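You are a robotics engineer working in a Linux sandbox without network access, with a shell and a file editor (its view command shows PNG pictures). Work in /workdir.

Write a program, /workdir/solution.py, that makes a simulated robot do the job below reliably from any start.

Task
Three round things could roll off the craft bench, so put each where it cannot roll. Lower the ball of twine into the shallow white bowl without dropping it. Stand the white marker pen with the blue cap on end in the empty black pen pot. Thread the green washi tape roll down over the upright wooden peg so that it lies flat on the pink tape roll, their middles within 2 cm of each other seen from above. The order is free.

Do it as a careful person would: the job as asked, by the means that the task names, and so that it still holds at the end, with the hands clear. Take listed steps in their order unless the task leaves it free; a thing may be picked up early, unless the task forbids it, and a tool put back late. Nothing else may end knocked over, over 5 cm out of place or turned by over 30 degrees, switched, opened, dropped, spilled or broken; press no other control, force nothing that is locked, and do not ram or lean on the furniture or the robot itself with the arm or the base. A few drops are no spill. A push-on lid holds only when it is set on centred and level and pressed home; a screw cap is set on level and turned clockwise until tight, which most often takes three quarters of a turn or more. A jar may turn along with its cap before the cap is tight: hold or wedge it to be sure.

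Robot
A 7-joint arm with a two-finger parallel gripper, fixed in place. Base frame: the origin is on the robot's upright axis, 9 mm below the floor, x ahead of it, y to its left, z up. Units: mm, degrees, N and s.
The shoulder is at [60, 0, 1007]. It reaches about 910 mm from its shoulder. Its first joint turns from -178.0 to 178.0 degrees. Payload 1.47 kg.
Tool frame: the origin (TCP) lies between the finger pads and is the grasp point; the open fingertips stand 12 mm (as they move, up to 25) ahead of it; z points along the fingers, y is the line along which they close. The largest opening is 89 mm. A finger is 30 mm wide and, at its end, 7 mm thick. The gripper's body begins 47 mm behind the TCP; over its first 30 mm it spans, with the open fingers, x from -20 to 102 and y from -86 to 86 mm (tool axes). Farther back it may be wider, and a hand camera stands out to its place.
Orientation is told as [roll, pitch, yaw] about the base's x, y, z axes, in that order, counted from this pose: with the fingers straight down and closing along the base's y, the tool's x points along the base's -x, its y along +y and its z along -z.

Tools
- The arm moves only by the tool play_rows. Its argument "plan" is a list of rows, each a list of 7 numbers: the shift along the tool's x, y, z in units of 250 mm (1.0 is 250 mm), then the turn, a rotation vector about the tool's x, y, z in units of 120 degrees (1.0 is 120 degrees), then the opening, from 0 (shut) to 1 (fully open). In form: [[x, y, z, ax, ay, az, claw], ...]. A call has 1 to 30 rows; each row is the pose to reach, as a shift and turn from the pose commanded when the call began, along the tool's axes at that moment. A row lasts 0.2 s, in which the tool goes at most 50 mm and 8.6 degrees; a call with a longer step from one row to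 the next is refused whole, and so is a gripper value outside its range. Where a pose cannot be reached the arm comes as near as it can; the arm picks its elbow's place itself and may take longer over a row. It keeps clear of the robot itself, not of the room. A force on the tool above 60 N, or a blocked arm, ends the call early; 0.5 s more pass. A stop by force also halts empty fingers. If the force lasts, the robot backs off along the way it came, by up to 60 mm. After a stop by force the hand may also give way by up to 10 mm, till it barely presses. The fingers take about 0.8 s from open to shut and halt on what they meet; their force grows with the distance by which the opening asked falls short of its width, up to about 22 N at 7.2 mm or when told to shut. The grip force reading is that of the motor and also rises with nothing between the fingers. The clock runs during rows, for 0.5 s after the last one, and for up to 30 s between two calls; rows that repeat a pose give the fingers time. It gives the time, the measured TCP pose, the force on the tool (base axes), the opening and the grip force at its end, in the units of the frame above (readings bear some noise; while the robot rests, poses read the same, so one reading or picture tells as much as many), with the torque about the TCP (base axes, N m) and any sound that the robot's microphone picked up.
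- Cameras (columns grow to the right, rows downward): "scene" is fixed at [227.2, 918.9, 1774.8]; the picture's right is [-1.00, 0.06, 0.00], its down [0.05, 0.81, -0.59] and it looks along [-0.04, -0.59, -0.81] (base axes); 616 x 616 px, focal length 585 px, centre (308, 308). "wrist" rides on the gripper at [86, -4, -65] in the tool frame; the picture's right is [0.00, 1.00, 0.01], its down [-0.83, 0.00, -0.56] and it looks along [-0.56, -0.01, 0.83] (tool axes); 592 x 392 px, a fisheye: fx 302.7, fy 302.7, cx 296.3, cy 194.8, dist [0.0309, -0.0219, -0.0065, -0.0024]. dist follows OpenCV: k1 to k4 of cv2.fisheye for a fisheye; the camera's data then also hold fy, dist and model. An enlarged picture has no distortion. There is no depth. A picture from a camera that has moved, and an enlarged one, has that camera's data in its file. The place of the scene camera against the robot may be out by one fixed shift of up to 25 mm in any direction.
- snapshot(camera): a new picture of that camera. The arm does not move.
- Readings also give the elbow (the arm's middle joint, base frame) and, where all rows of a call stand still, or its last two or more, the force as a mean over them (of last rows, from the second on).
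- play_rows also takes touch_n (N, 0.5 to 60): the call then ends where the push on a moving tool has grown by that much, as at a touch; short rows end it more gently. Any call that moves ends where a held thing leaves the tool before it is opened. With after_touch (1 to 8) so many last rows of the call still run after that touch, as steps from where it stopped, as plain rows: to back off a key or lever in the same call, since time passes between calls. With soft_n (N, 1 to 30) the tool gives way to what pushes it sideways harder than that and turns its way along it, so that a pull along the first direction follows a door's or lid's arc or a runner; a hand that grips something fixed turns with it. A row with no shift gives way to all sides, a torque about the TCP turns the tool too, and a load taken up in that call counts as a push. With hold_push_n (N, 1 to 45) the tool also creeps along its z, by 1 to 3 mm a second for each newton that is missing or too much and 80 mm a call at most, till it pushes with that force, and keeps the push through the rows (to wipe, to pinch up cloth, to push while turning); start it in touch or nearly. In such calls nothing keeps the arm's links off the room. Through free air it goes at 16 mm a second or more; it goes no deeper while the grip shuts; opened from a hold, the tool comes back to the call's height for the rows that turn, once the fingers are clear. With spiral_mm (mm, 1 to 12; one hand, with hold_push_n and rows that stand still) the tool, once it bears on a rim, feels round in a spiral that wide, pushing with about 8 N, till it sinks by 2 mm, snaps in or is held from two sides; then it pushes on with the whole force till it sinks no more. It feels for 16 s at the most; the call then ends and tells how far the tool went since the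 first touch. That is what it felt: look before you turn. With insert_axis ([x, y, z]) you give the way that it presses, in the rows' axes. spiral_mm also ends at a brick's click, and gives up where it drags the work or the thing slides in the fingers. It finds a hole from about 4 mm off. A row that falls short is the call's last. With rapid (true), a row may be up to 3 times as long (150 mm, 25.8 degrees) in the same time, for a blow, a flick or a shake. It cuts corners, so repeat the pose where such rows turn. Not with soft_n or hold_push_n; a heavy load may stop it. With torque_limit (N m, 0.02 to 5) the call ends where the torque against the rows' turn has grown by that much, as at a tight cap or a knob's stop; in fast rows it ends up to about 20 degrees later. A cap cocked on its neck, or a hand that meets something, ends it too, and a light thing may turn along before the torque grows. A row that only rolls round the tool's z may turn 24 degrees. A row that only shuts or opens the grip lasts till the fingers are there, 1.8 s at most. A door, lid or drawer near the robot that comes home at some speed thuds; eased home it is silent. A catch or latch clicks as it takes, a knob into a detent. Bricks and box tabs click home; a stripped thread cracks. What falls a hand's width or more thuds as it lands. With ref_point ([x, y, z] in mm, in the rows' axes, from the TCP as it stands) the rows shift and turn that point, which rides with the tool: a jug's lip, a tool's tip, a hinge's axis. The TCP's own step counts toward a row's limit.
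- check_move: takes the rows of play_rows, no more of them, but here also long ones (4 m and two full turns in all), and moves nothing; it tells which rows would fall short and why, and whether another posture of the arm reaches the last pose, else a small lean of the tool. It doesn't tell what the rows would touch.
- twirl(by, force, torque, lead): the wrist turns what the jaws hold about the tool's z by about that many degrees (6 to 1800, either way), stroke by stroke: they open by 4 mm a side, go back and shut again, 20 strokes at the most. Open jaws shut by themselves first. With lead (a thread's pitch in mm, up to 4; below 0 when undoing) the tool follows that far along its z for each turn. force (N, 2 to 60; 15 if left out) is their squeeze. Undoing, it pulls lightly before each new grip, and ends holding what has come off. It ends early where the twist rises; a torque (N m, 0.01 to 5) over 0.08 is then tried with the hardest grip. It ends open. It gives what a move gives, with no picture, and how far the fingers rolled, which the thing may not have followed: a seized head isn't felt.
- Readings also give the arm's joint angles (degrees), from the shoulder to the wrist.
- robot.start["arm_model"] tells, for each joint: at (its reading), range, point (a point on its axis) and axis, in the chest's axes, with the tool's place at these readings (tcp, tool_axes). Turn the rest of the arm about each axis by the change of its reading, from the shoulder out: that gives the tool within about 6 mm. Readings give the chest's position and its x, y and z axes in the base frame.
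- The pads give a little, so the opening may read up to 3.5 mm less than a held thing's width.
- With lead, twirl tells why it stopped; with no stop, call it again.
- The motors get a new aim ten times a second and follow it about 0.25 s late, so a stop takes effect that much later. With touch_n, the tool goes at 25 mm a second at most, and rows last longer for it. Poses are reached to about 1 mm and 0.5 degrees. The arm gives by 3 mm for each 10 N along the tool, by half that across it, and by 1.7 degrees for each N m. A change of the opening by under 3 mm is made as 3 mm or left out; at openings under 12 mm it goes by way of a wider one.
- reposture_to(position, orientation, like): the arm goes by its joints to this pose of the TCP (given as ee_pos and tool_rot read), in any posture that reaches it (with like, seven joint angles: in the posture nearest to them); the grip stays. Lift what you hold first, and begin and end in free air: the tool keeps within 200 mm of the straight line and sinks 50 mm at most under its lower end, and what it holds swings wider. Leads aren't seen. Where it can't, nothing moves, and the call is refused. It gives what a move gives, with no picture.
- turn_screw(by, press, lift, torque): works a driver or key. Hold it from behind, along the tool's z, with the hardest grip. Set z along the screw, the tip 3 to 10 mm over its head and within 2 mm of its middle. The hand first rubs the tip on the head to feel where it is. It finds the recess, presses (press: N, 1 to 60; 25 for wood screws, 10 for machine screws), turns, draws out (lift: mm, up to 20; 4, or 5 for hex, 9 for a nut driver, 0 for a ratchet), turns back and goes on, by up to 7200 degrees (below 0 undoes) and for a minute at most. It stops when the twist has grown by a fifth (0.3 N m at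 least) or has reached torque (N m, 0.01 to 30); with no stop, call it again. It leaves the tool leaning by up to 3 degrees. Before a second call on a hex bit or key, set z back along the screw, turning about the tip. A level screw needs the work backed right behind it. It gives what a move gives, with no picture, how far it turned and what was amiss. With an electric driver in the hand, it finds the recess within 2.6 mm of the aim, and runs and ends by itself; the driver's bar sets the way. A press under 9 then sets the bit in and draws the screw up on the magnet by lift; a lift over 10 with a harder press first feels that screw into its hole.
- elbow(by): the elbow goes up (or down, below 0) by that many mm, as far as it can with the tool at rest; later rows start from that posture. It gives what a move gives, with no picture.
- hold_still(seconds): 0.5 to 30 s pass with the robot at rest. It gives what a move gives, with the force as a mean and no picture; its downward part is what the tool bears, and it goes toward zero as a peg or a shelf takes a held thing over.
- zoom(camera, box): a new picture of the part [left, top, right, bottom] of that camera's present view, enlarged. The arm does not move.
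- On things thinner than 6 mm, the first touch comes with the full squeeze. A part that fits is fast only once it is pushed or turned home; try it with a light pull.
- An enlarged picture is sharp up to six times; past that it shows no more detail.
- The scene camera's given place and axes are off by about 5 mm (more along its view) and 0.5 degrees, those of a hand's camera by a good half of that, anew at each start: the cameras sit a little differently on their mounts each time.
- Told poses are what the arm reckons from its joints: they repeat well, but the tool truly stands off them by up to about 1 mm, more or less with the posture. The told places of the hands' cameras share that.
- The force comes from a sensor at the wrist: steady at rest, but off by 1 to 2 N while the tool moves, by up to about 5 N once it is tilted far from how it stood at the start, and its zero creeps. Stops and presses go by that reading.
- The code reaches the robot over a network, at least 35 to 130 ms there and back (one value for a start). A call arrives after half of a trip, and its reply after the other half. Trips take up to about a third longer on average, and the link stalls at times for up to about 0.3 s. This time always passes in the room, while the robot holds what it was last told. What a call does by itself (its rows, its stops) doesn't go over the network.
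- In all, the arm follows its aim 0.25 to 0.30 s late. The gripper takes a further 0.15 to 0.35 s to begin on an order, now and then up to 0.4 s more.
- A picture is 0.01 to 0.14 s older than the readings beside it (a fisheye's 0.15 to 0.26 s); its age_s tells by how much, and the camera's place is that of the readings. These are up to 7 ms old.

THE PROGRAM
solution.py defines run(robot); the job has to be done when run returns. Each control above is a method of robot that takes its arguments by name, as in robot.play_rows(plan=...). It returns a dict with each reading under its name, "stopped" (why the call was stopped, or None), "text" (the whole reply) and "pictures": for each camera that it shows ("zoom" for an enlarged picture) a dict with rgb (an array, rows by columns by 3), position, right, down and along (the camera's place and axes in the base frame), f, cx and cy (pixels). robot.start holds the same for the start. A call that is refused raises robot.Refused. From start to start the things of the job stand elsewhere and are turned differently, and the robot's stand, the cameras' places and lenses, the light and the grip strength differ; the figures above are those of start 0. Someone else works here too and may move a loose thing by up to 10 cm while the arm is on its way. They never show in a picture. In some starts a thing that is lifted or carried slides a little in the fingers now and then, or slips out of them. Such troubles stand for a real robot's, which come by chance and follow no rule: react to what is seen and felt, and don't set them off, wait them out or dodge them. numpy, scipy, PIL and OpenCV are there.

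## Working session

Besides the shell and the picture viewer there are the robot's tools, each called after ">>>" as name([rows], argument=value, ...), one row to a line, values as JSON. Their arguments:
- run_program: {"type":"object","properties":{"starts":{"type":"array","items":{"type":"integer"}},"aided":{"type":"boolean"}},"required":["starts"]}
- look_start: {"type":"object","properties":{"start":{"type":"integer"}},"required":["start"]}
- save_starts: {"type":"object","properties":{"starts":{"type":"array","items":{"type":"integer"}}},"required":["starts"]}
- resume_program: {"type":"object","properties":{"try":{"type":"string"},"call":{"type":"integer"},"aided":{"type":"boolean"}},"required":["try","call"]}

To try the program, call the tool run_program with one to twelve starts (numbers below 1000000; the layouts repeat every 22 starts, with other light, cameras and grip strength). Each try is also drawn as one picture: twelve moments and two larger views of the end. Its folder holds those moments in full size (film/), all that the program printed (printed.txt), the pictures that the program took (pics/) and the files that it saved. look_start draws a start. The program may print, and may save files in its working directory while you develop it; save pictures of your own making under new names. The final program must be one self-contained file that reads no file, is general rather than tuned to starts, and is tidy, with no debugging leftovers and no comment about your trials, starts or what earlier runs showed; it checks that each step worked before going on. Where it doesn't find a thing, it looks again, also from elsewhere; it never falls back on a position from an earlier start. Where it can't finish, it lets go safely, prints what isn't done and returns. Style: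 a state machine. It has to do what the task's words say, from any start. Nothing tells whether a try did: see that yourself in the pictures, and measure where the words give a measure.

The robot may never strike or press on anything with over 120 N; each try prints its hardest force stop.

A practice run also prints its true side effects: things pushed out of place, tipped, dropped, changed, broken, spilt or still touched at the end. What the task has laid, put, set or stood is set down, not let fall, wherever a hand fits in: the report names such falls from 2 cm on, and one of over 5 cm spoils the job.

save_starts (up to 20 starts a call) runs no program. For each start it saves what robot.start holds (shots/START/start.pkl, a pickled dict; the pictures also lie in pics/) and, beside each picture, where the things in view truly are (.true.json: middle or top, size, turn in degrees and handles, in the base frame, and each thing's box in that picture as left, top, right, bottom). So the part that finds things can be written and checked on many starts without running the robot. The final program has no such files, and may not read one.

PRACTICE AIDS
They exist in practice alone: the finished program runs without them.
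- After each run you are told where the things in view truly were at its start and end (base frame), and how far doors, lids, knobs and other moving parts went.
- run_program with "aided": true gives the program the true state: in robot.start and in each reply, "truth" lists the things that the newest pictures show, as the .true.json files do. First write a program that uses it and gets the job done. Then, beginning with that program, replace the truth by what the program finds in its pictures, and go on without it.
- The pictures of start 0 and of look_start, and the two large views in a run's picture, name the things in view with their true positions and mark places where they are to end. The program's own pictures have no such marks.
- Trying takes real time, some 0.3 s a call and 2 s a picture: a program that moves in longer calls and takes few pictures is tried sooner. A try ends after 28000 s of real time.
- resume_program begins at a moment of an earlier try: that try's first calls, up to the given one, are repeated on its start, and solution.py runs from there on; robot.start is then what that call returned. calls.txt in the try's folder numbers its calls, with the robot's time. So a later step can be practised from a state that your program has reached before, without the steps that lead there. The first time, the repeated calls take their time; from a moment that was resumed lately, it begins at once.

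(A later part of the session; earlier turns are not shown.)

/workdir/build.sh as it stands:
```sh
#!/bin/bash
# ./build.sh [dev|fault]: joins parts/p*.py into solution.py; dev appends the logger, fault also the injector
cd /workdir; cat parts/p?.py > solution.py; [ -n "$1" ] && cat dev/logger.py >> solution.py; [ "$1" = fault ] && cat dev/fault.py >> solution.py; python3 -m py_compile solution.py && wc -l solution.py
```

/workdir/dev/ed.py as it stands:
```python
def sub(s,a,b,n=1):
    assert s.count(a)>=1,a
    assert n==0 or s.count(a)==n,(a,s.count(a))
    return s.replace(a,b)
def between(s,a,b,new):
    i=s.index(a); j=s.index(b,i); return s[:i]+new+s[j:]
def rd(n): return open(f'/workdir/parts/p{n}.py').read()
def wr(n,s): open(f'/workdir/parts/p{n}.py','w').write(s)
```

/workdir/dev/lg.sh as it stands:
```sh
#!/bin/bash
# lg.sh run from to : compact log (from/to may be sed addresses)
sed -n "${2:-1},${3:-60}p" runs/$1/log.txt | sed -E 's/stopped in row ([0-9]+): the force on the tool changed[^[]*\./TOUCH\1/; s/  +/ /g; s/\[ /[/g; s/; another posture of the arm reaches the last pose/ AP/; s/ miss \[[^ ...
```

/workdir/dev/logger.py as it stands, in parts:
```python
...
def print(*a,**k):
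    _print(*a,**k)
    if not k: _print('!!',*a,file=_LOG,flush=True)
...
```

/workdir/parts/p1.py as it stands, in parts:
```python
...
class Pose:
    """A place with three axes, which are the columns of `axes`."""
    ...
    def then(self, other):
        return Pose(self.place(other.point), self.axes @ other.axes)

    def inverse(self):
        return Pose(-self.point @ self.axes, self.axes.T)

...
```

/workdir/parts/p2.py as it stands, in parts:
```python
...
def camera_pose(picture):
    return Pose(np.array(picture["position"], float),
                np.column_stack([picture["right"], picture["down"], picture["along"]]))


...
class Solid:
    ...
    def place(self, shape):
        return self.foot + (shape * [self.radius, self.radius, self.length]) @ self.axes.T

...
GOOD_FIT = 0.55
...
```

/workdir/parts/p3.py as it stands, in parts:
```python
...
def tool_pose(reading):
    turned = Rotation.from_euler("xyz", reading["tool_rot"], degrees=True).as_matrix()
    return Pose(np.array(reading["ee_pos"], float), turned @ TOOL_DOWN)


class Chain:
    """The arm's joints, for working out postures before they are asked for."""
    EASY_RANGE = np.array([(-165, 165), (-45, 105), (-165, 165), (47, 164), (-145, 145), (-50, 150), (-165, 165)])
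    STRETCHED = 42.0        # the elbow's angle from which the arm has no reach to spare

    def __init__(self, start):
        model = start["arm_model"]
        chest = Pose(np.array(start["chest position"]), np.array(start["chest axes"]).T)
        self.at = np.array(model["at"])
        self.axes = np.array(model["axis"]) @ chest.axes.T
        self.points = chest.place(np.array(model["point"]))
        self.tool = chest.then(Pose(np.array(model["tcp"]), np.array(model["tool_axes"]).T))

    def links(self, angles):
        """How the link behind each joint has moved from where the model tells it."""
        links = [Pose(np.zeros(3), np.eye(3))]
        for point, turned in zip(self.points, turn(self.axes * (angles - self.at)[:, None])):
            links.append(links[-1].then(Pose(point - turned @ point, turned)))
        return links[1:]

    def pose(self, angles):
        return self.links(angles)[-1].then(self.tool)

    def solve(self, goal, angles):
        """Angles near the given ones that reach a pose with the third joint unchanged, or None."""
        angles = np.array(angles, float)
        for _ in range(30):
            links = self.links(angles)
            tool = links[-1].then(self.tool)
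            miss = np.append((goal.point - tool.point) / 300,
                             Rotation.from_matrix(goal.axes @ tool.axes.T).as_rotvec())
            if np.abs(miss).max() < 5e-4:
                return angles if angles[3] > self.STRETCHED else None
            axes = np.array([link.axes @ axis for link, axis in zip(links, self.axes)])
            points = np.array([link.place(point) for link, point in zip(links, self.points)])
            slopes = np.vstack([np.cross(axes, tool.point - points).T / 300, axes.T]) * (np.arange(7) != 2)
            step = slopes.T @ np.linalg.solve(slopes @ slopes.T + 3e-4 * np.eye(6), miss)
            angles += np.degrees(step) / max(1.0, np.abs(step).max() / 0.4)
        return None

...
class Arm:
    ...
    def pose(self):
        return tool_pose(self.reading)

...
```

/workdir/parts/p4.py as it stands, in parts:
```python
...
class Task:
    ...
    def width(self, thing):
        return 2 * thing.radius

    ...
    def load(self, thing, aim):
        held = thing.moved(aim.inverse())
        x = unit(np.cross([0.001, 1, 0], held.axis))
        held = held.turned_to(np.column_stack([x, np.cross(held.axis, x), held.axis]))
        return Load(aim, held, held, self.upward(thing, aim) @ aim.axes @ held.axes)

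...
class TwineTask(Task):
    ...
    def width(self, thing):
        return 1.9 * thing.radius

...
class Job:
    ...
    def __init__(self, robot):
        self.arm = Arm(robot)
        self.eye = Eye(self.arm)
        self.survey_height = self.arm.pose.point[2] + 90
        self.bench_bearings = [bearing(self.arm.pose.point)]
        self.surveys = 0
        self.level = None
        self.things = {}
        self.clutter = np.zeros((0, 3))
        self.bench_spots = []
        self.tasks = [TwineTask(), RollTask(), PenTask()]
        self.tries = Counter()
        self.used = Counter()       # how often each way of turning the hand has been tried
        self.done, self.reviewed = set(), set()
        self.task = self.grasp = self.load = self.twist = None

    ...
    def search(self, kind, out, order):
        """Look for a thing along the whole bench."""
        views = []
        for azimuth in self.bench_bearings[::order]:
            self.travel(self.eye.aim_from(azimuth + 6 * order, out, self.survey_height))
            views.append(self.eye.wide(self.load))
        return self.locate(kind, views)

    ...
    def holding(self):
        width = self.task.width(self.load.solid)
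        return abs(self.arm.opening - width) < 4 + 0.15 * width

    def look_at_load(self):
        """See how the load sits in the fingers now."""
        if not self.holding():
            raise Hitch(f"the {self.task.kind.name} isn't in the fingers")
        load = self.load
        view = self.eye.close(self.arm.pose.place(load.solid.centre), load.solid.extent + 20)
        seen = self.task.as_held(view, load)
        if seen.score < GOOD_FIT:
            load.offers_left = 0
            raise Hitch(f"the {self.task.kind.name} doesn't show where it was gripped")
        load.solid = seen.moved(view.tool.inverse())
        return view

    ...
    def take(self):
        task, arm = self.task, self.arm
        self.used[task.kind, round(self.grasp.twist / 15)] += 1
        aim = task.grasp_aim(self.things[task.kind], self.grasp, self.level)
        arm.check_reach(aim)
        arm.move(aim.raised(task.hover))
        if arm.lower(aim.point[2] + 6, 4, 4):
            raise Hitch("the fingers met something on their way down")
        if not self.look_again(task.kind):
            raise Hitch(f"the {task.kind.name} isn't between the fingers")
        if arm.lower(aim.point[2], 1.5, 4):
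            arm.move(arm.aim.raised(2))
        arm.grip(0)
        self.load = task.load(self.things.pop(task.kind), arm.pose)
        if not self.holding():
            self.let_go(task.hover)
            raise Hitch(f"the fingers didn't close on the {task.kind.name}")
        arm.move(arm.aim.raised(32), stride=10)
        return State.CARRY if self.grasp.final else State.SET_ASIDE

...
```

```bash
cd /workdir && cat > /tmp/e.py <<'E'
exec(open('/workdir/dev/ed.py').read())
s=rd(4)
s=sub(s,'        if seen.score < GOOD_FIT:\n            load.offers','        if seen.score < 0.5:\n            load.offers')
s=sub(s,'''        width = self.task.width(self.load.solid)
        return abs(self.arm.opening - width) < 4 + 0.15 * width
''','''        return abs(self.arm.opening - self.gripped_width) < 4
''')
s=sub(s,'''        self.load = task.load(self.things.pop(task.kind), arm.pose)
        if not self.holding():
''','''        width = task.width(self.things[task.kind])
        self.load, self.gripped_width = task.load(self.things.pop(task.kind), arm.pose), arm.opening
        if abs(arm.opening - width) > 4 + 0.15 * width:
''')
s=sub(s,'self.load = self.twist = None','self.load = self.gripped_width = self.twist = None')
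wr(4,s)
E
python3 /tmp/e.py; ./build.sh fault
```

```text
1615 solution.py
```

>>> run_program(starts=[33,34,37,40,41], aided=true)

```text
start 33: the program ran to its end; ended at 270 s after 209 calls; force stops 0; side effects: none; picture: runs/022_start33/film.png
truly, at the start (base frame, mm): ball of twine middle [591.0, 300.0, 826.0], turned -76.0 degrees; bead dish middle [729.0, 102.0, 809.0], turned 152.0 degrees; marker pen middle [412.0, 235.0, 799.0], turned -45.0 degrees; pen pot middle [326.0, 685.0, 838.0], turned -169.0 degrees; washi tape roll middle [260.0, 491.0, 798.0], turned -13.0 degrees; washi tape roll middle [422.0, 557.0, 810.0], turned 15.0 degrees
truly, at the end (base frame, mm): ball of twine middle [728.0, 106.0, 833.0], turned -98.0 degrees; bead dish middle [729.0, 104.0, 809.0], turned 153.0 degrees; marker pen middle [323.0, 688.0, 859.0], turned 62.0 degrees; pen pot middle [326.0, 686.0, 838.0], turned -169.0 degrees; washi tape roll middle [426.0, 557.0, 825.0], turned -23.0 degrees; washi tape roll middle [423.0, 558.0, 810.0], turned 15.0 degrees; red blending brush middle [815.0, 230.0, 831.0], turned -46.0 degrees; blue blending brush middle [735.0, 269.0, 831.0], turned -14.0 degrees; green card middle [888.0, 158.0, 791.0], turned -55.0 degrees; folded card front middle [992.0, 28.0, 820.0], turned to 31.0 degrees (shut 0.0, open 180.0); green blending brush middle [809.0, 329.0, 831.0], turned -23.0 degrees; end of the washi roll middle [682.0, 341.0, 798.0], turned -52.0 degrees; folded card middle [997.0, 22.0, 791.0], turned -50.0 degrees; washi tape roll middle [690.0, 367.0, 798.0], turned -52.0 degrees; gift tag middle [943.0, 287.0, 791.0], turned 32.0 degrees
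truly, parts that move: folded card front turns from 0 (shut) to 180 (open) degrees: 31 at the start, 31 to 31 on the way, 31 at the end; red ink pad lid turns from 0 (shut) to 178 (open) degrees: -0 at the start, -0 to -0 on the way, -0 at the end; blue ink pad lid turns from 0 (shut) to 178 (open) degrees: -0 at the start, -0 to -0 on the way, -0 at the end
INJECTED droplow ball of twine
CARRY: left
APPROACH: the ball of twine is no longer where it was
INJECTED slide green tape roll [ -5.  -0.   3.  -0. -10.   0.  -0.]
INJECTED slide marker pen [-9.6 -0.  -8.  -0.   9.6  0.  -0. ]
ball of twine: in its place
green tape roll: in its place
marker pen: in its place

start 34: the program ran to its end; ended at 343 s after 275 calls; force stops 0; side effects: none; picture: runs/022_start34/film.png
truly, at the start (base frame, mm): ball of twine middle [582.0, 297.0, 768.0], turned 1.0 degrees; bead dish middle [685.0, 64.0, 753.0], turned -157.0 degrees; marker pen middle [286.0, 412.0, 745.0], turned -19.0 degrees; pen pot middle [242.0, 707.0, 783.0], turned -23.0 degrees; washi tape roll middle [493.0, 417.0, 743.0], turned 176.0 degrees; washi tape roll middle [426.0, 501.0, 754.0], turned 119.0 degrees; tape peg stand middle [428.0, 497.0, 791.0], turned -31.0 degrees
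truly, at the end (base frame, mm): ball of twine middle [684.0, 66.0, 775.0], turned -23.0 degrees; bead dish middle [685.0, 66.0, 753.0], turned -156.0 degrees; marker pen middle [242.0, 707.0, 804.0], turned -146.0 degrees; pen pot middle [242.0, 707.0, 783.0], turned -23.0 degrees; washi tape roll middle [426.0, 496.0, 768.0], turned 172.0 degrees; washi tape roll middle [426.0, 502.0, 754.0], turned 119.0 degrees; red blending brush middle [725.0, 180.0, 773.0], turned -43.0 degrees; blue blending brush middle [694.0, 241.0, 773.0], turned -44.0 degrees; green card middle [868.0, 168.0, 736.0], turned -52.0 degrees; folded card front middle [966.0, 54.0, 762.0], turned to 31.0 degrees (shut 0.0, open 180.0); end of the washi roll middle [673.0, 326.0, 743.0], turned -49.0 degrees; folded card middle [971.0, 48.0, 736.0], turned -47.0 degrees; green blending brush middle [842.0, 286.0, 773.0], turned -77.0 degrees; washi tape roll middle [680.0, 351.0, 743.0], turned -49.0 degrees
truly, parts that move: folded card front turns from 0 (shut) to 180 (open) degrees: 31 at the start, 31 to 31 on the way, 31 at the end; blue ink pad lid turns from 0 (shut) to 178 (open) degrees: -0 at the start, -0 to -0 on the way, -0 at the end; red ink pad lid turns from 0 (shut) to 178 (open) degrees: -0 at the start, -0 to -0 on the way, -0 at the end; die press cover plate turns from 0 (shut) to 112 (open) degrees: -0 at the start, -0 to -0 on the way, -0 at the end; tape runner roller turns from 0 (shut) to 360 (open) degrees: -0 at the start, -0 to -0 on the way, -0 at the end
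INJECTED droplow ball of twine
CARRY: left
INJECTED slide green tape roll [ 5. -0.  3. -0. 10. -0. -0.]
CARRY: the wooden peg didn't show where it was
TAKE: the fingers met something on their way down
INJECTED dropmid marker pen
CARRY: left
ball of twine: in its place
green tape roll: in its place
marker pen: in its place

start 37: the program ran to its end; ended at 383 s after 292 calls; force stops 0; side effects: none; picture: runs/022_start37/film.png
truly, at the start (base frame, mm): ball of twine middle [592.0, 225.0, 861.0], turned -11.0 degrees; bead dish middle [525.0, 53.0, 844.0], turned -150.0 degrees; marker pen middle [424.0, 283.0, 835.0], turned -87.0 degrees; pen pot middle [159.0, 640.0, 875.0], turned 54.0 degrees; washi tape roll middle [276.0, 307.0, 834.0], turned -74.0 degrees; washi tape roll middle [384.0, 481.0, 846.0], turned -106.0 degrees; tape peg stand middle [383.0, 479.0, 891.0], turned -45.0 degrees
truly, at the end (base frame, mm): ball of twine middle [528.0, 54.0, 869.0], turned -28.0 degrees; bead dish middle [525.0, 53.0, 844.0], turned -150.0 degrees; marker pen middle [159.0, 640.0, 898.0], turned 44.0 degrees; pen pot middle [159.0, 640.0, 875.0], turned 54.0 degrees; washi tape roll middle [385.0, 481.0, 862.0], turned -57.0 degrees; washi tape roll middle [386.0, 484.0, 846.0], turned -106.0 degrees; blue blending brush middle [724.0, 172.0, 867.0], turned -77.0 degrees; end of the washi roll middle [657.0, 286.0, 834.0], turned -50.0 degrees
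truly, parts that move: blue ink pad lid turns from 0 (shut) to 178 (open) degrees: -0 at the start, -0 to -0 on the way, -0 at the end; red ink pad lid turns from 0 (shut) to 178 (open) degrees: -0 at the start, -0 to -0 on the way, -0 at the end
INJECTED slide ball of twine [  4.  -0.   7.   0. -10.  -0.   0.]
INJECTED slide green tape roll [ 5. -0.  3.  0. 10. -0.  0.]
SET_DOWN: the green tape roll met something too soon
SET_DOWN: the green tape roll met something too soon
SET_DOWN: the green tape roll met something too soon
TAKE: the marker pen isn't between the fingers
INJECTED droplow marker pen
CARRY: left
ball of twine: in its place
green tape roll: in its place
marker pen: in its place

start 40: the program ran to its end; ended at 293 s after 229 calls; force stops 0; side effects: none; picture: runs/022_start40/film.png
truly, at the start (base frame, mm): ball of twine middle [474.0, 485.0, 787.0], turned 160.0 degrees; bead dish middle [695.0, 177.0, 772.0], turned -21.0 degrees; marker pen middle [285.0, 493.0, 763.0], turned 81.0 degrees; pen pot middle [-8.0, 815.0, 800.0], turned -71.0 degrees; washi tape roll middle [323.0, 386.0, 762.0], turned 154.0 degrees; washi tape roll middle [282.0, 635.0, 774.0], turned 28.0 degrees; end of the washi roll middle [586.0, 486.0, 763.0], turned -40.0 degrees; red blending brush middle [697.0, 354.0, 794.0], turned -18.0 degrees; washi tape roll middle [589.0, 512.0, 762.0], turned -40.0 degrees; blue blending brush middle [669.0, 469.0, 794.0], turned 8.0 degrees; green blending brush middle [753.0, 441.0, 794.0], turned -70.0 degrees; washi tape strip middle [681.0, 542.0, 773.0], turned -64.0 degrees; tape peg stand middle [285.0, 632.0, 812.0], turned -49.0 degrees
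truly, at the end (base frame, mm): ball of twine middle [692.0, 176.0, 793.0], turned 127.0 degrees; bead dish middle [691.0, 175.0, 772.0], turned -20.0 degrees; marker pen middle [-9.0, 815.0, 821.0], turned -36.0 degrees; pen pot middle [-8.0, 815.0, 800.0], turned -71.0 degrees; washi tape roll middle [286.0, 632.0, 788.0], turned 142.0 degrees; washi tape roll middle [282.0, 635.0, 774.0], turned 28.0 degrees; red blending brush middle [697.0, 354.0, 794.0], turned -18.0 degrees; folded card front middle [934.0, 251.0, 783.0], turned to 31.0 degrees (shut 0.0, open 180.0); green card middle [813.0, 354.0, 755.0], turned -43.0 degrees; folded card middle [940.0, 246.0, 755.0], turned -38.0 degrees; green blending brush middle [753.0, 441.0, 794.0], turned -70.0 degrees; blue blending brush middle [669.0, 469.0, 794.0], turned 8.0 degrees
truly, parts that move: folded card front turns from 0 (shut) to 180 (open) degrees: 31 at the start, 31 to 31 on the way, 31 at the end; blue ink pad lid turns from 0 (shut) to 178 (open) degrees: -0 at the start, -0 to -0 on the way, -0 at the end; red ink pad lid turns from 0 (shut) to 178 (open) degrees: -0 at the start, -0 to -0 on the way, -0 at the end; die press cover plate turns from 0 (shut) to 112 (open) degrees: -0 at the start, -0 to -0 on the way, -0 at the end; die press carriage slides from 0 (shut) to 254 (open) mm: 0 at the start, 0 to 0 on the way, 0 at the end
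INJECTED slide2 ball of twine [ -4.   0.   7.  -0. -10.   0.  -0.]
INJECTED slide2 green tape roll [ -5.  -0.   3.  -0. -10.  -0.   0.]
INJECTED droplow marker pen
CARRY: left
ball of twine: in its place
green tape roll: in its place
marker pen: in its place

start 41: the program ran to its end; ended at 254 s after 200 calls; force stops 0; side effects: none; picture: runs/022_start41/film.png
truly, at the start (base frame, mm): ball of twine middle [548.0, 250.0, 864.0], turned -161.0 degrees; bead dish middle [709.0, 120.0, 846.0], turned 70.0 degrees; marker pen middle [564.0, 448.0, 836.0], turned -43.0 degrees; pen pot middle [307.0, 690.0, 877.0], turned -179.0 degrees; washi tape roll middle [269.0, 498.0, 835.0], turned 20.0 degrees; washi tape roll middle [383.0, 594.0, 848.0], turned -73.0 degrees
truly, at the end (base frame, mm): ball of twine middle [712.0, 119.0, 871.0], turned 167.0 degrees; bead dish middle [712.0, 120.0, 846.0], turned 70.0 degrees; marker pen middle [306.0, 690.0, 900.0], turned 37.0 degrees; pen pot middle [307.0, 690.0, 877.0], turned -179.0 degrees; washi tape roll middle [385.0, 590.0, 864.0], turned 32.0 degrees; washi tape roll middle [383.0, 595.0, 848.0], turned -73.0 degrees; red blending brush middle [807.0, 274.0, 868.0], turned 1.0 degrees; blue blending brush middle [745.0, 355.0, 868.0], turned -55.0 degrees; green card middle [926.0, 251.0, 827.0], turned -47.0 degrees; folded card front middle [1049.0, 131.0, 857.0], turned to 31.0 degrees (shut 0.0, open 180.0); end of the washi roll middle [689.0, 410.0, 835.0], turned -44.0 degrees
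truly, parts that move: folded card front turns from 0 (shut) to 180 (open) degrees: 31 at the start, 31 to 31 on the way, 31 at the end; blue ink pad lid turns from 0 (shut) to 178 (open) degrees: -0 at the start, -0 to -0 on the way, -0 at the end; red ink pad lid turns from 0 (shut) to 178 (open) degrees: -0 at the start, -0 to -0 on the way, -0 at the end
INJECTED slide ball of twine [ -4.   0.   7.   0. -10.  -0.  -0.]
INJECTED dropmid green tape roll
CARRY: left
INJECTED slide2 marker pen [-5.4 -0.   8.   0.  -9.6  0.  -0. ]
ball of twine: in its place
green tape roll: in its place
marker pen: in its place
```

```bash
cd /workdir && c(){ n=$(grep -n "$2" runs/$1/log.txt | head -1 | cut -d: -f1); echo "--- $1"; W=175 dev/lg.sh $1 $((n-$3)) $((n+$4)) | grep -v "route" | sed -E 's/ q \[[^]]*\]//' | grep -v "repo like[0-9]* t[0-9]* \[[^]]*\] *$"; }; c 022_start34 "peg didn't show" 5 0 ; grep "fit look_again wooden" runs/02[12]*/log.txt runs/019*/log.txt | sed -E 's/.* s([0-9.]+) d.*/\1/' | sort | paste -s; c 022_start34 "met something on their way" 9 0; c 022_start37 "roll met something too soon" 14 0; c 022_start37 "isn't between" 8 0
```

```text
--- 022_start34
143 repo like13 t170 [323.9 501. 1037.3] roll[324 500 1014 20]tool[-10.9 0.5 20.6]
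 locate wooden peg wooden peg c[426.7 496.6 789.5] ax[0 0 100] r8.5 l106.5 s0.67
!! CARRY: the wooden peg didn't show where it was
0.00	0.69	0.74	0.76	0.77	0.79	0.82	0.84	0.84	0.84	0.84	0.84	0.85	0.85	0.86	0.86	0.88	0.89	0.89	0.90	0.90	0.92	0.93	0.95
--- 022_start34
180 play 4 t218 [323.2 325.1 937.2] F [0. 0.2 -0.2] op 43.2 
182 play 4 t221 [332.9 397.2 810.7] F [0. -0.2 0. ] op 43.2 
 fit look_again marker pen c[286.2 413.6 745.1] ax[95 -31 0] r8.5 l127.7 s0.77 d [0.6 0.6 0. ] tool [-18.1 -0.5 80.6]
== take marker pen
185 play 3 t223 [333.8 398.3 810.8] F [0.2 -0.2 -0.2] op 43.2 
186 play 11 t225 [333.9 398.6 780.1] F [0.2 -0.2 0. ] op 43.2 stopped in row 10: the force on the tool changed by as much as was asked; the commanded 
!! TAKE: the fingers met something on their way down
--- 022_start37
 HELD green tape roll [1.7 -0.3 4.3] 0.74 SLID
 fit look_again wooden peg c[383.8 479.2 892. ] ax[0 0 100] r9.9 l129.6 s0.74 d [0.6 -0.1 0. ] tool [13.1 0.4 155.6]
== set_down green tape roll
98 play 8 t121 [382.9 477.9 1000.1] F [0.2 0.1 1.2] op 44.9 roll[383 479 977 10]tool[-12.8 -0.6 19.2]
 fit look_at_load green tape roll c[384.1 479.9 979.2] ax[0 -1 100] r23.0 l15.7 s0.75 d [1.9 3.4 -2.6] tool [-10.5 -0.1 17.8]
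 HELD green tape roll [1.6 -0.3 4.4] 0.75 SLID
 share tan 1.00
 share pink 0.37
100 play 30 t128 [382.5 478.1 910.5] F [0.5 0.4 1.5] op 44.9 roll[383 479 888 10]tool[-12.4 -0.1 18.8]
101 play 6 t130 [382.2 477.3 899.8] F [0.3 0. 1.6] op 44.9 stopped in row 6: the force on the tool changed by as much as was asked; the commanded pose n
102 play 7 t132 [383.2 477.5 1000.8] F [0.2 0.1 1.4] op 44.9 roll[383 478 978 10]tool[-13.2 -0.5 18.6]
!! SET_DOWN: the green tape roll met something too soon
--- 022_start37
199 play 4 t268 [426.4 229.4 901.6] F [-0.1 0.2 0.3] op 44.5 
 fit look_again marker pen c[426.7 283.7 835.5] ax[5 -100 0] r9.1 l136.0 s0.79 d [1.8 -0.3 0. ] tool [-22.6 -2.1 82.3]
== take marker pen
202 play 3 t269 [429. 229.6 901.9] F [-0.5 -0.2 0. ] op 44.5 
203 play 11 t272 [429.6 229.3 862.7] F [-0.3 -0.4 0.1] op 44.5 pen[482 215 835 0]tool[26.7 -51.6 18.4]
 fit look_again marker pen c[426.7 283.7 835.5] ax[5 -100 0] r9.1 l136.0 s0.00 d [0. 0. 0.] tool [-38.9 0.3 46.6]
!! TAKE: the marker pen isn't between the fingers
```

```bash
cd /workdir && grep -A4 "^185 " runs/022_start34/log.txt | cut -c1-330; grep "plan_grasp" runs/022_start34/log.txt; grep -B7 "wooden peg.* s0.00" runs/022_start34/log.txt | cut -c1-170 | grep -v "zoom\|hold"; grep "^10[01] " runs/022_start37/log.txt | cut -c1-120; cat > /tmp/g.py <<'E'
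import sys; sys.argv=['x']; __name__='x'
exec(open('/workdir/dev/plan.py').read())
np.set_printoptions(precision=1)
d='/workdir/runs/022_start37'; st=pickle.load(open(d+'/start.pkl','rb')); ch=Chain(st)
l=[l for l in open(d+'/log.txt') if l.startswith('101 ')][0]; q=np.array(re.search(r'q \[(.*?)\]',l)[1].split(),float)
p=Pose(np.array([382.2,477.3,899.8]),ch.pose(q).axes); print('tilt',np.degrees(np.arccos(-p.axes[2,2])),'peg top in tool',p.inverse().place(np.array([383,479,956.])),'camera',tool_pose(st).inverse().then(camera_pose(st['pictures']['wrist'])).point)
fs=sorted(glob.glob('/workdir/runs/022_start34/pics/*zoom.png')); k=-1; ims=[]
for l in open('/workdir/runs/022_start34/log.txt'):
    k+=bool(re.match(r'\d+ +zoom',l))
    if re.search(r'look_again (wooden|marker)',l): ims.append(cv2.resize(cv2.imread(fs[k]),(380,380)))
cv2.imwrite('/workdir/view/b.png',np.hstack(ims[:4]))
E
python3 /tmp/g.py
```

```text
185   play 3 t223 [333.8 398.3 810.8] F [ 0.2 -0.2 -0.2] op 43.2 q [ 45  22   1 115  25  55  48]  
186   play 11 t225 [333.9 398.6 780.1] F [ 0.2 -0.2  0. ] op 43.2 q [ 45  26   2 115  26  51  46] stopped in row 10: the force on the tool changed by as much as was asked; the commanded pose now lies on the row's line, as far along as the tool got  pen[345 348 744  47]tool[38.8 44.6 22.3]
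!! TAKE: the fingers met something on their way down
== recover marker pen
187   play 4 t227 [333.9 398.6 780.3] F [ 0.1 -0.2 -0.1] op 43.2 q [ 45  26   2 115  26  51  46]   pen[344 346 743  54]tool[39.  46.8 23.5]
    plan_grasp Grasp(twist=0, tilt=3, cost=0.0, final=True)
    plan_grasp Grasp(twist=-20, tilt=3, cost=0.3333333333333333, final=True)
    plan_grasp Grasp(twist=0, tilt=46, cost=0.0, final=True)
    plan_grasp Grasp(twist=-80.16031492911118, tilt=-24, cost=0.5344020995274079, final=True)
    plan_grasp Grasp(twist=-71.35704636447365, tilt=-24, cost=0.47571364242982433, final=True)
    plan_grasp Grasp(twist=123.08103001512677, tilt=-24, cost=2.820540200100845, final=True)
    fit look_again wooden peg c[427.  496.6 790.9] ax[  0   0 100] r8.0 l109.3 s0.00 d [0. 0. 0.] tool [ -13.1 -293.6  121.6]
100   play 30 t128 [382.5 478.1 910.5] F [0.5 0.4 1.5] op 44.9 q [ 54   9   1 133  -2   1   2]   roll[383 479 888  10]to
101   play 6 t130 [382.2 477.3 899.8] F [0.3 0.  1.6] op 44.9 q [ 54  10   1 133  -3   0   2] stopped in row 6: the forc
tilt 37.00899004030948 peg top in tool [ 35.3   0.1 -43.8] camera [ 85.7  -0.3 -64.7]
```

View /workdir/view/b.png

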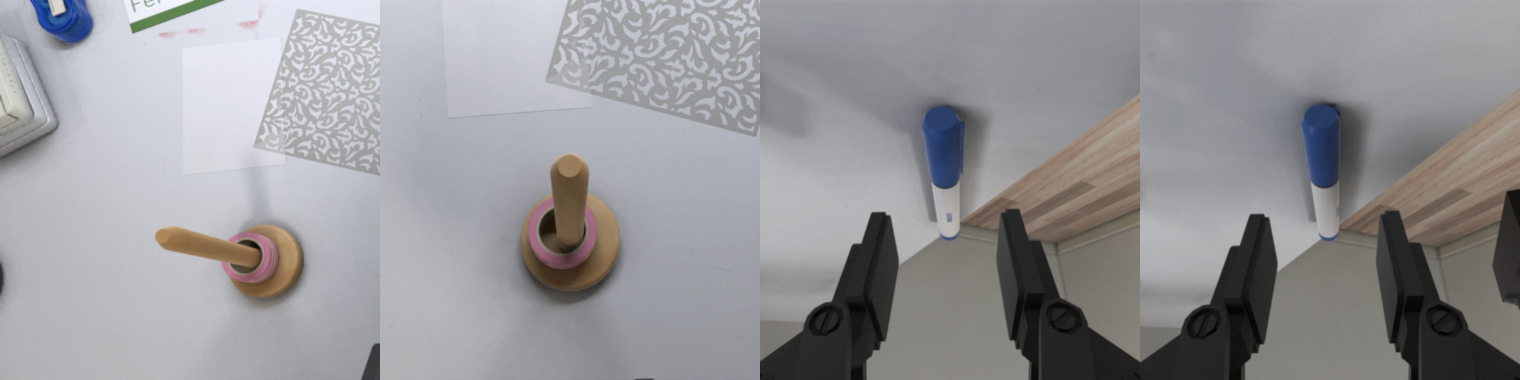

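```bash
cd /workdir && grep -B22 "wooden peg.* s0.00" runs/022_start34/log.txt | cut -c1-190 | grep -v "fit look_at"; ls runs/022_start34/pics | grep -c png
```

```text
    route (40, 1, 0)
120   play 4 t154 [488.5 411.6 835.9] F [-0.2  0.1 -0.3] op 41.2 q [ 42  25   2 134   1 -26  -2]   roll[493 417 814   0]tool[-10.9  -0.7  20.2]
121   repo like2 t155 [364.9 413.2 899.1] miss [-0.3  0.4  0.4] F [-0.9 -0.3  0.2] op 41.2 q [ 51   0   2 146   0  -2   0]   roll[366 416 876  10]tool[-11.2  -0.8  20.4]
122   hold  t156 [364.6 413.  898.1] F [ 0.7 -0.5  0.8] op 41.2 q [ 51   0   2 146   0  -3   0]  
123   zoom  roll[359 420 874  10]
124   hold  t158 [373.6 406.1 890.2] F [-20.7  34.3  -0.3] op 40.4 q [ 44   1   9 146   9  -4 -10] the arm was blocked; the commanded pose is now the measured one  roll[368 415 867  10]tool[
125   zoom  roll[315 452 869  11]
126   hold  t159 [391.5 394.4 895. ] F [-26.2  26.2   3.4] op 41.2 q [ 44   1   5 146   1  -4  -3] the arm was blocked; the commanded pose is now the measured one  roll[394 396 872  10]tool[
127   zoom  roll[407 379 865  10]
128   hold  t159 [398.  392.2 902.7] F [-19.   24.7   2.4] op 41.2 q [ 40   0   9 146   3  -3  -6] the arm was blocked; the commanded pose is now the measured one  roll[400 394 879  10]tool[
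129   zoom  roll[416 365 863  10]
130   hold  t160 [467.2 330.6 925.1] F [-13.   24.1   3.2] op 41.2 q [ 36  -1   4 144  11  -1 -13] the arm was blocked; the commanded pose is now the measured one  roll[471 332 900   8]tool[
    HELD green tape roll [4.1 0.1 5.3] 0.96 SLID
131   zoom  roll[526 218 877   9]
132   hold  t161 [476.7 335.8 955.6] F [-4.4 32.5 22.8] op 41.2 q [ 39  -3   1 142  16  -1 -18]   roll[480 338 929   5]tool[-14.7  -0.2  22.5]
133   zoom  roll[485 301 880  10]
134   hold  t162 [508.6 243.4 930.8] F [ 10.3 -29.   -2.5] op 40.4 q [ 45  -3 -12 146  28  -2 -29]   roll[511 252 913   6]tool[-6.1 -6.  18. ]
135   zoom  roll[488 323 945   3]
136   hold  t164 [510.2 232.  881.8] F [ 16.8 -34.4 -20.2] op 40.4 q [ 33   1  -3 147  12  -4 -13]   roll[515 228 859  12]tool[-11.3   5.3  20.1]
137   zoom  roll[519 213 877  10]
138   hold  t165 [477.  329.4 943.4] F [-7.6 26.8 15.5] op 41.2 q [ 37  -2   2 143  13  -1 -15]   roll[481 330 917   7]tool[-14.4   1.4  22.5]
    fit look_again wooden peg c[427.  496.6 790.9] ax[  0   0 100] r8.0 l109.3 s0.00 d [0. 0. 0.] tool [ -13.1 -293.6  121.6]
75
```

```bash
cd /workdir && cat > dev/unrest.py <<'E'
import re,glob,sys,numpy as np
np.set_printoptions(precision=1,suppress=True,linewidth=200)
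R=[]
for f in sorted(glob.glob('/workdir/runs/*/log.txt')):
    if len(sys.argv)>1 and f.split('/')[3][:3]<sys.argv[1]: continue
    prev=None
    for l in open(f):
        m=re.match(r'(\d+) +(repo|hold|play)\S* .*?t\d+ \[(.*?)\](?: miss \[(.*?)\])? F \[(.*?)\] op \S+ q \[(.*?)\](.*)',l)
        if not m: continue
        p,F,q=(np.array(m[i].split(),float) for i in (3,5,6)); miss=np.array(m[4].split(),float) if m[4] else None
        if m[2]=='hold' and prev and prev[0]=='repo' and prev[2] is not None: R.append((f.split('/')[3],m[1],np.linalg.norm(p-prev[1]+prev[2]),np.linalg.norm(F-prev[3]),q))
        if 'blocked' in m[7] and '022_start34' not in f: print(f,l[:150])
        prev=(m[2],p,miss,F)
print(len(R),'dF pct',np.percentile([r[3] for r in R],[50,90,99]),'miss pct',np.percentile([r[2] for r in R],[50,90,99]))
print('largest dF');[print(r[0],r[1],'%.1f %.1f'%r[2:4],r[4].astype(int)) for r in sorted(R,key=lambda r:-r[3])[:8]]
if len(sys.argv)<2:
    print('near j6=0');[print(r[0],r[1],'%.1f %.1f'%r[2:4],r[4].astype(int)) for r in sorted(R,key=lambda r:abs(r[4][1])) if abs(r[4][5])<7 and abs(r[4][1])<9]
    print('near j2=0',sum(abs(r[4][1])<2 for r in R),'max dF',max(r[3] for r in R if abs(r[4][1])<2 and abs(r[4][5])>7))
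E
python3 dev/unrest.py; sed -n '119,126p' runs/022_start34/calls.txt | cut -c1-260
```

```text
901 dF pct [0.2 0.6 1.1] miss pct [0.9 1.6 2.1]
largest dF
019_start22 176 1.4 3.0 [ 79   6  -3 120  -6 -13   6]
022_start41 118 2.2 3.0 [ 58  -4   2 136   0   1   0]
022_start34 122 0.9 1.7 [ 51   0   2 146   0  -3   0]
019_start39 189 0.5 1.7 [ 58  -3   9 135   2   2  -1]
019_start35 283 1.6 1.2 [  6   8  -1 113   0  39   0]
019_start38 156 1.3 1.2 [ 35 -14   0 144   0  32   0]
021_start25 146 0.3 1.2 [97 23  3 84 -1 51  0]
019_start38 150 0.7 1.1 [ 73   2  18 127  -1  33   1]
near j6=0
022_start34 122 0.9 1.7 [ 51   0   2 146   0  -3   0]
019_start39 189 0.5 1.7 [ 58  -3   9 135   2   2  -1]
022_start41 118 2.2 3.0 [ 58  -4   2 136   0   1   0]
021_start24 172 0.2 0.7 [ 54  -7   1 143   0  -2   0]
near j2=0 59 max dF 0.6782329983125268
119 152.2 s zoom
120 153.8 s play_rows
121 155.2 s reposture_to
122 156.2 s hold_still
123 156.3 s zoom
124 157.9 s hold_still
125 157.9 s zoom
126 158.7 s hold_still
```

```bash
cd /workdir && cat > /tmp/e.py <<'E'
exec(open('/workdir/dev/ed.py').read())
s=rd(3)
s=sub(s,'''    def solve(self, goal, angles):''','''    def slopes(self, links):
        """How the tool shifts, in units of LEVER, and turns with each joint."""
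        axes = np.array([link.axes @ axis for link, axis in zip(links, self.axes)])
        points = np.array([link.place(point) for link, point in zip(links, self.points)])
        return np.vstack([np.cross(axes, links[-1].place(self.tool.point) - points).T / self.LEVER, axes.T])

    def solve(self, goal, angles):''')
s=sub(s,'(goal.point - tool.point) / 300','(goal.point - tool.point) / self.LEVER')
s=between(s,'''            axes = np.array([link.axes @ axis for link, axis in zip(links, self.axes)])
            points''','''            step = ''','''            slopes = self.slopes(links) * (np.arange(7) != 2)
''')
s=sub(s,'''has no reach to spare
''','''has no reach to spare
    LEVER = 300.0           # the shift that weighs as much as a turn of one radian
''')
wr(3,s)
E
python3 /tmp/e.py; cat > /tmp/g.py <<'E'
import sys,io,contextlib; sys.argv=['x']; __name__='x'
with contextlib.redirect_stdout(io.StringIO()): exec(open('/workdir/dev/unrest.py').read())
H=R
exec(open('/workdir/dev/plan.py').read()); ch=Chain(R.start)
sv=lambda q: np.linalg.svd(ch.slopes(ch.links(np.array(q,float))))[1][-1]
S=np.array([sv(r[4]) for r in H]); D=np.array([r[3] for r in H])
for i in np.argsort(S)[:14]: print(H[i][0],'%.3f dF %.1f'%(S[i],D[i]),H[i][4])
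for a,b in zip([0,.05,.08,.11,.14,.17,.2,.25],[.05,.08,.11,.14,.17,.2,.25,1]):
    m=(S>=a)&(S<b)
    if m.any(): print(a,b,m.sum(),'mean %.2f max %.1f'%(D[m].mean(),D[m].max()))
for j5 in (0,45,90):
    print('j5',j5,'rows j2, cols j6 0,-10,-20,-30,10,20,30')
    for j2 in (-10,0,10,20,30): print(j2,' '.join('%.2f'%sv([50,j2,0,135-j2,j5,j6,0]) for j6 in (0,-10,-20,-30,10,20,30)))
print('stretched',[round(sv([50,50,0,j4,0,70,0]),2) for j4 in (47,55,65)])
E
python3 /tmp/g.py
```

```text
022_start34 0.036 dF 1.7 [ 51.   0.   2. 146.   0.  -3.   0.]
019_start22 0.047 dF 3.0 [ 79.   6.  -3. 120.  -6. -13.   6.]
019_start36 0.060 dF 0.2 [ 55.  -7.   4. 155.  -7. -13.   6.]
022_start40 0.067 dF 0.3 [ 70.   7.   0. 141.   0. -14.   0.]
019_start28 0.072 dF 0.6 [ 84.   8.  -1. 122.   0. -16.   0.]
021_start24 0.072 dF 0.7 [ 54.  -7.   1. 143.   0.  -2.   0.]
019_start39 0.077 dF 0.3 [ 84.   7.   4. 125.   7. -18.  -6.]
022_start41 0.079 dF 3.0 [ 58.  -4.   2. 136.   0.   1.   0.]
019_start39 0.083 dF 1.7 [ 58.  -3.   9. 135.   2.   2.  -1.]
019_start29 0.090 dF 0.1 [ 54.   3.   3. 150.   1. -20.  -1.]
019_start43 0.097 dF 0.2 [ 63.   3.   7. 151.   1. -21.  -1.]
021_start25 0.099 dF 0.4 [ 61.  -6.   6. 153.  -1. -22.   1.]
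012_start17 0.099 dF 0.9 [ 99.  12.   4. 103.  32.   0. -78.]
022_start37 0.100 dF 0.1 [ 78.  -6.  -4. 143.   4. -23.  -4.]
0 0.05 2 mean 2.38 max 3.0
0.05 0.08 6 mean 0.87 max 3.0
0.08 0.11 10 mean 0.46 max 1.7
0.11 0.14 9 mean 0.27 max 0.5
0.14 0.17 2 mean 0.41 max 0.6
0.17 0.2 5 mean 0.21 max 0.4
0.2 0.25 27 mean 0.28 max 0.8
0.25 1 840 mean 0.30 max 1.2
j5 0 rows j2, cols j6 0,-10,-20,-30,10,20,30
-10 0.10 0.07 0.10 0.14 0.16 0.24 0.32
0 0.06 0.01 0.08 0.14 0.14 0.22 0.31
10 0.10 0.07 0.10 0.16 0.16 0.24 0.32
20 0.15 0.13 0.15 0.19 0.21 0.27 0.35
30 0.21 0.18 0.19 0.22 0.26 0.32 0.39
j5 45 rows j2, cols j6 0,-10,-20,-30,10,20,30
-10 0.08 0.05 0.08 0.13 0.14 0.21 0.29
0 0.07 0.00 0.06 0.13 0.14 0.21 0.28
10 0.08 0.04 0.08 0.13 0.15 0.22 0.29
20 0.12 0.08 0.10 0.14 0.17 0.24 0.30
30 0.15 0.11 0.12 0.16 0.20 0.25 0.31
j5 90 rows j2, cols j6 0,-10,-20,-30,10,20,30
-10 0.07 0.00 0.06 0.12 0.13 0.20 0.26
0 0.07 0.01 0.06 0.12 0.14 0.20 0.27
10 0.08 0.01 0.05 0.12 0.14 0.21 0.27
20 0.08 0.01 0.05 0.11 0.14 0.21 0.27
30 0.08 0.02 0.05 0.11 0.15 0.21 0.27
stretched [np.float64(0.13), np.float64(0.18), np.float64(0.22)]
```

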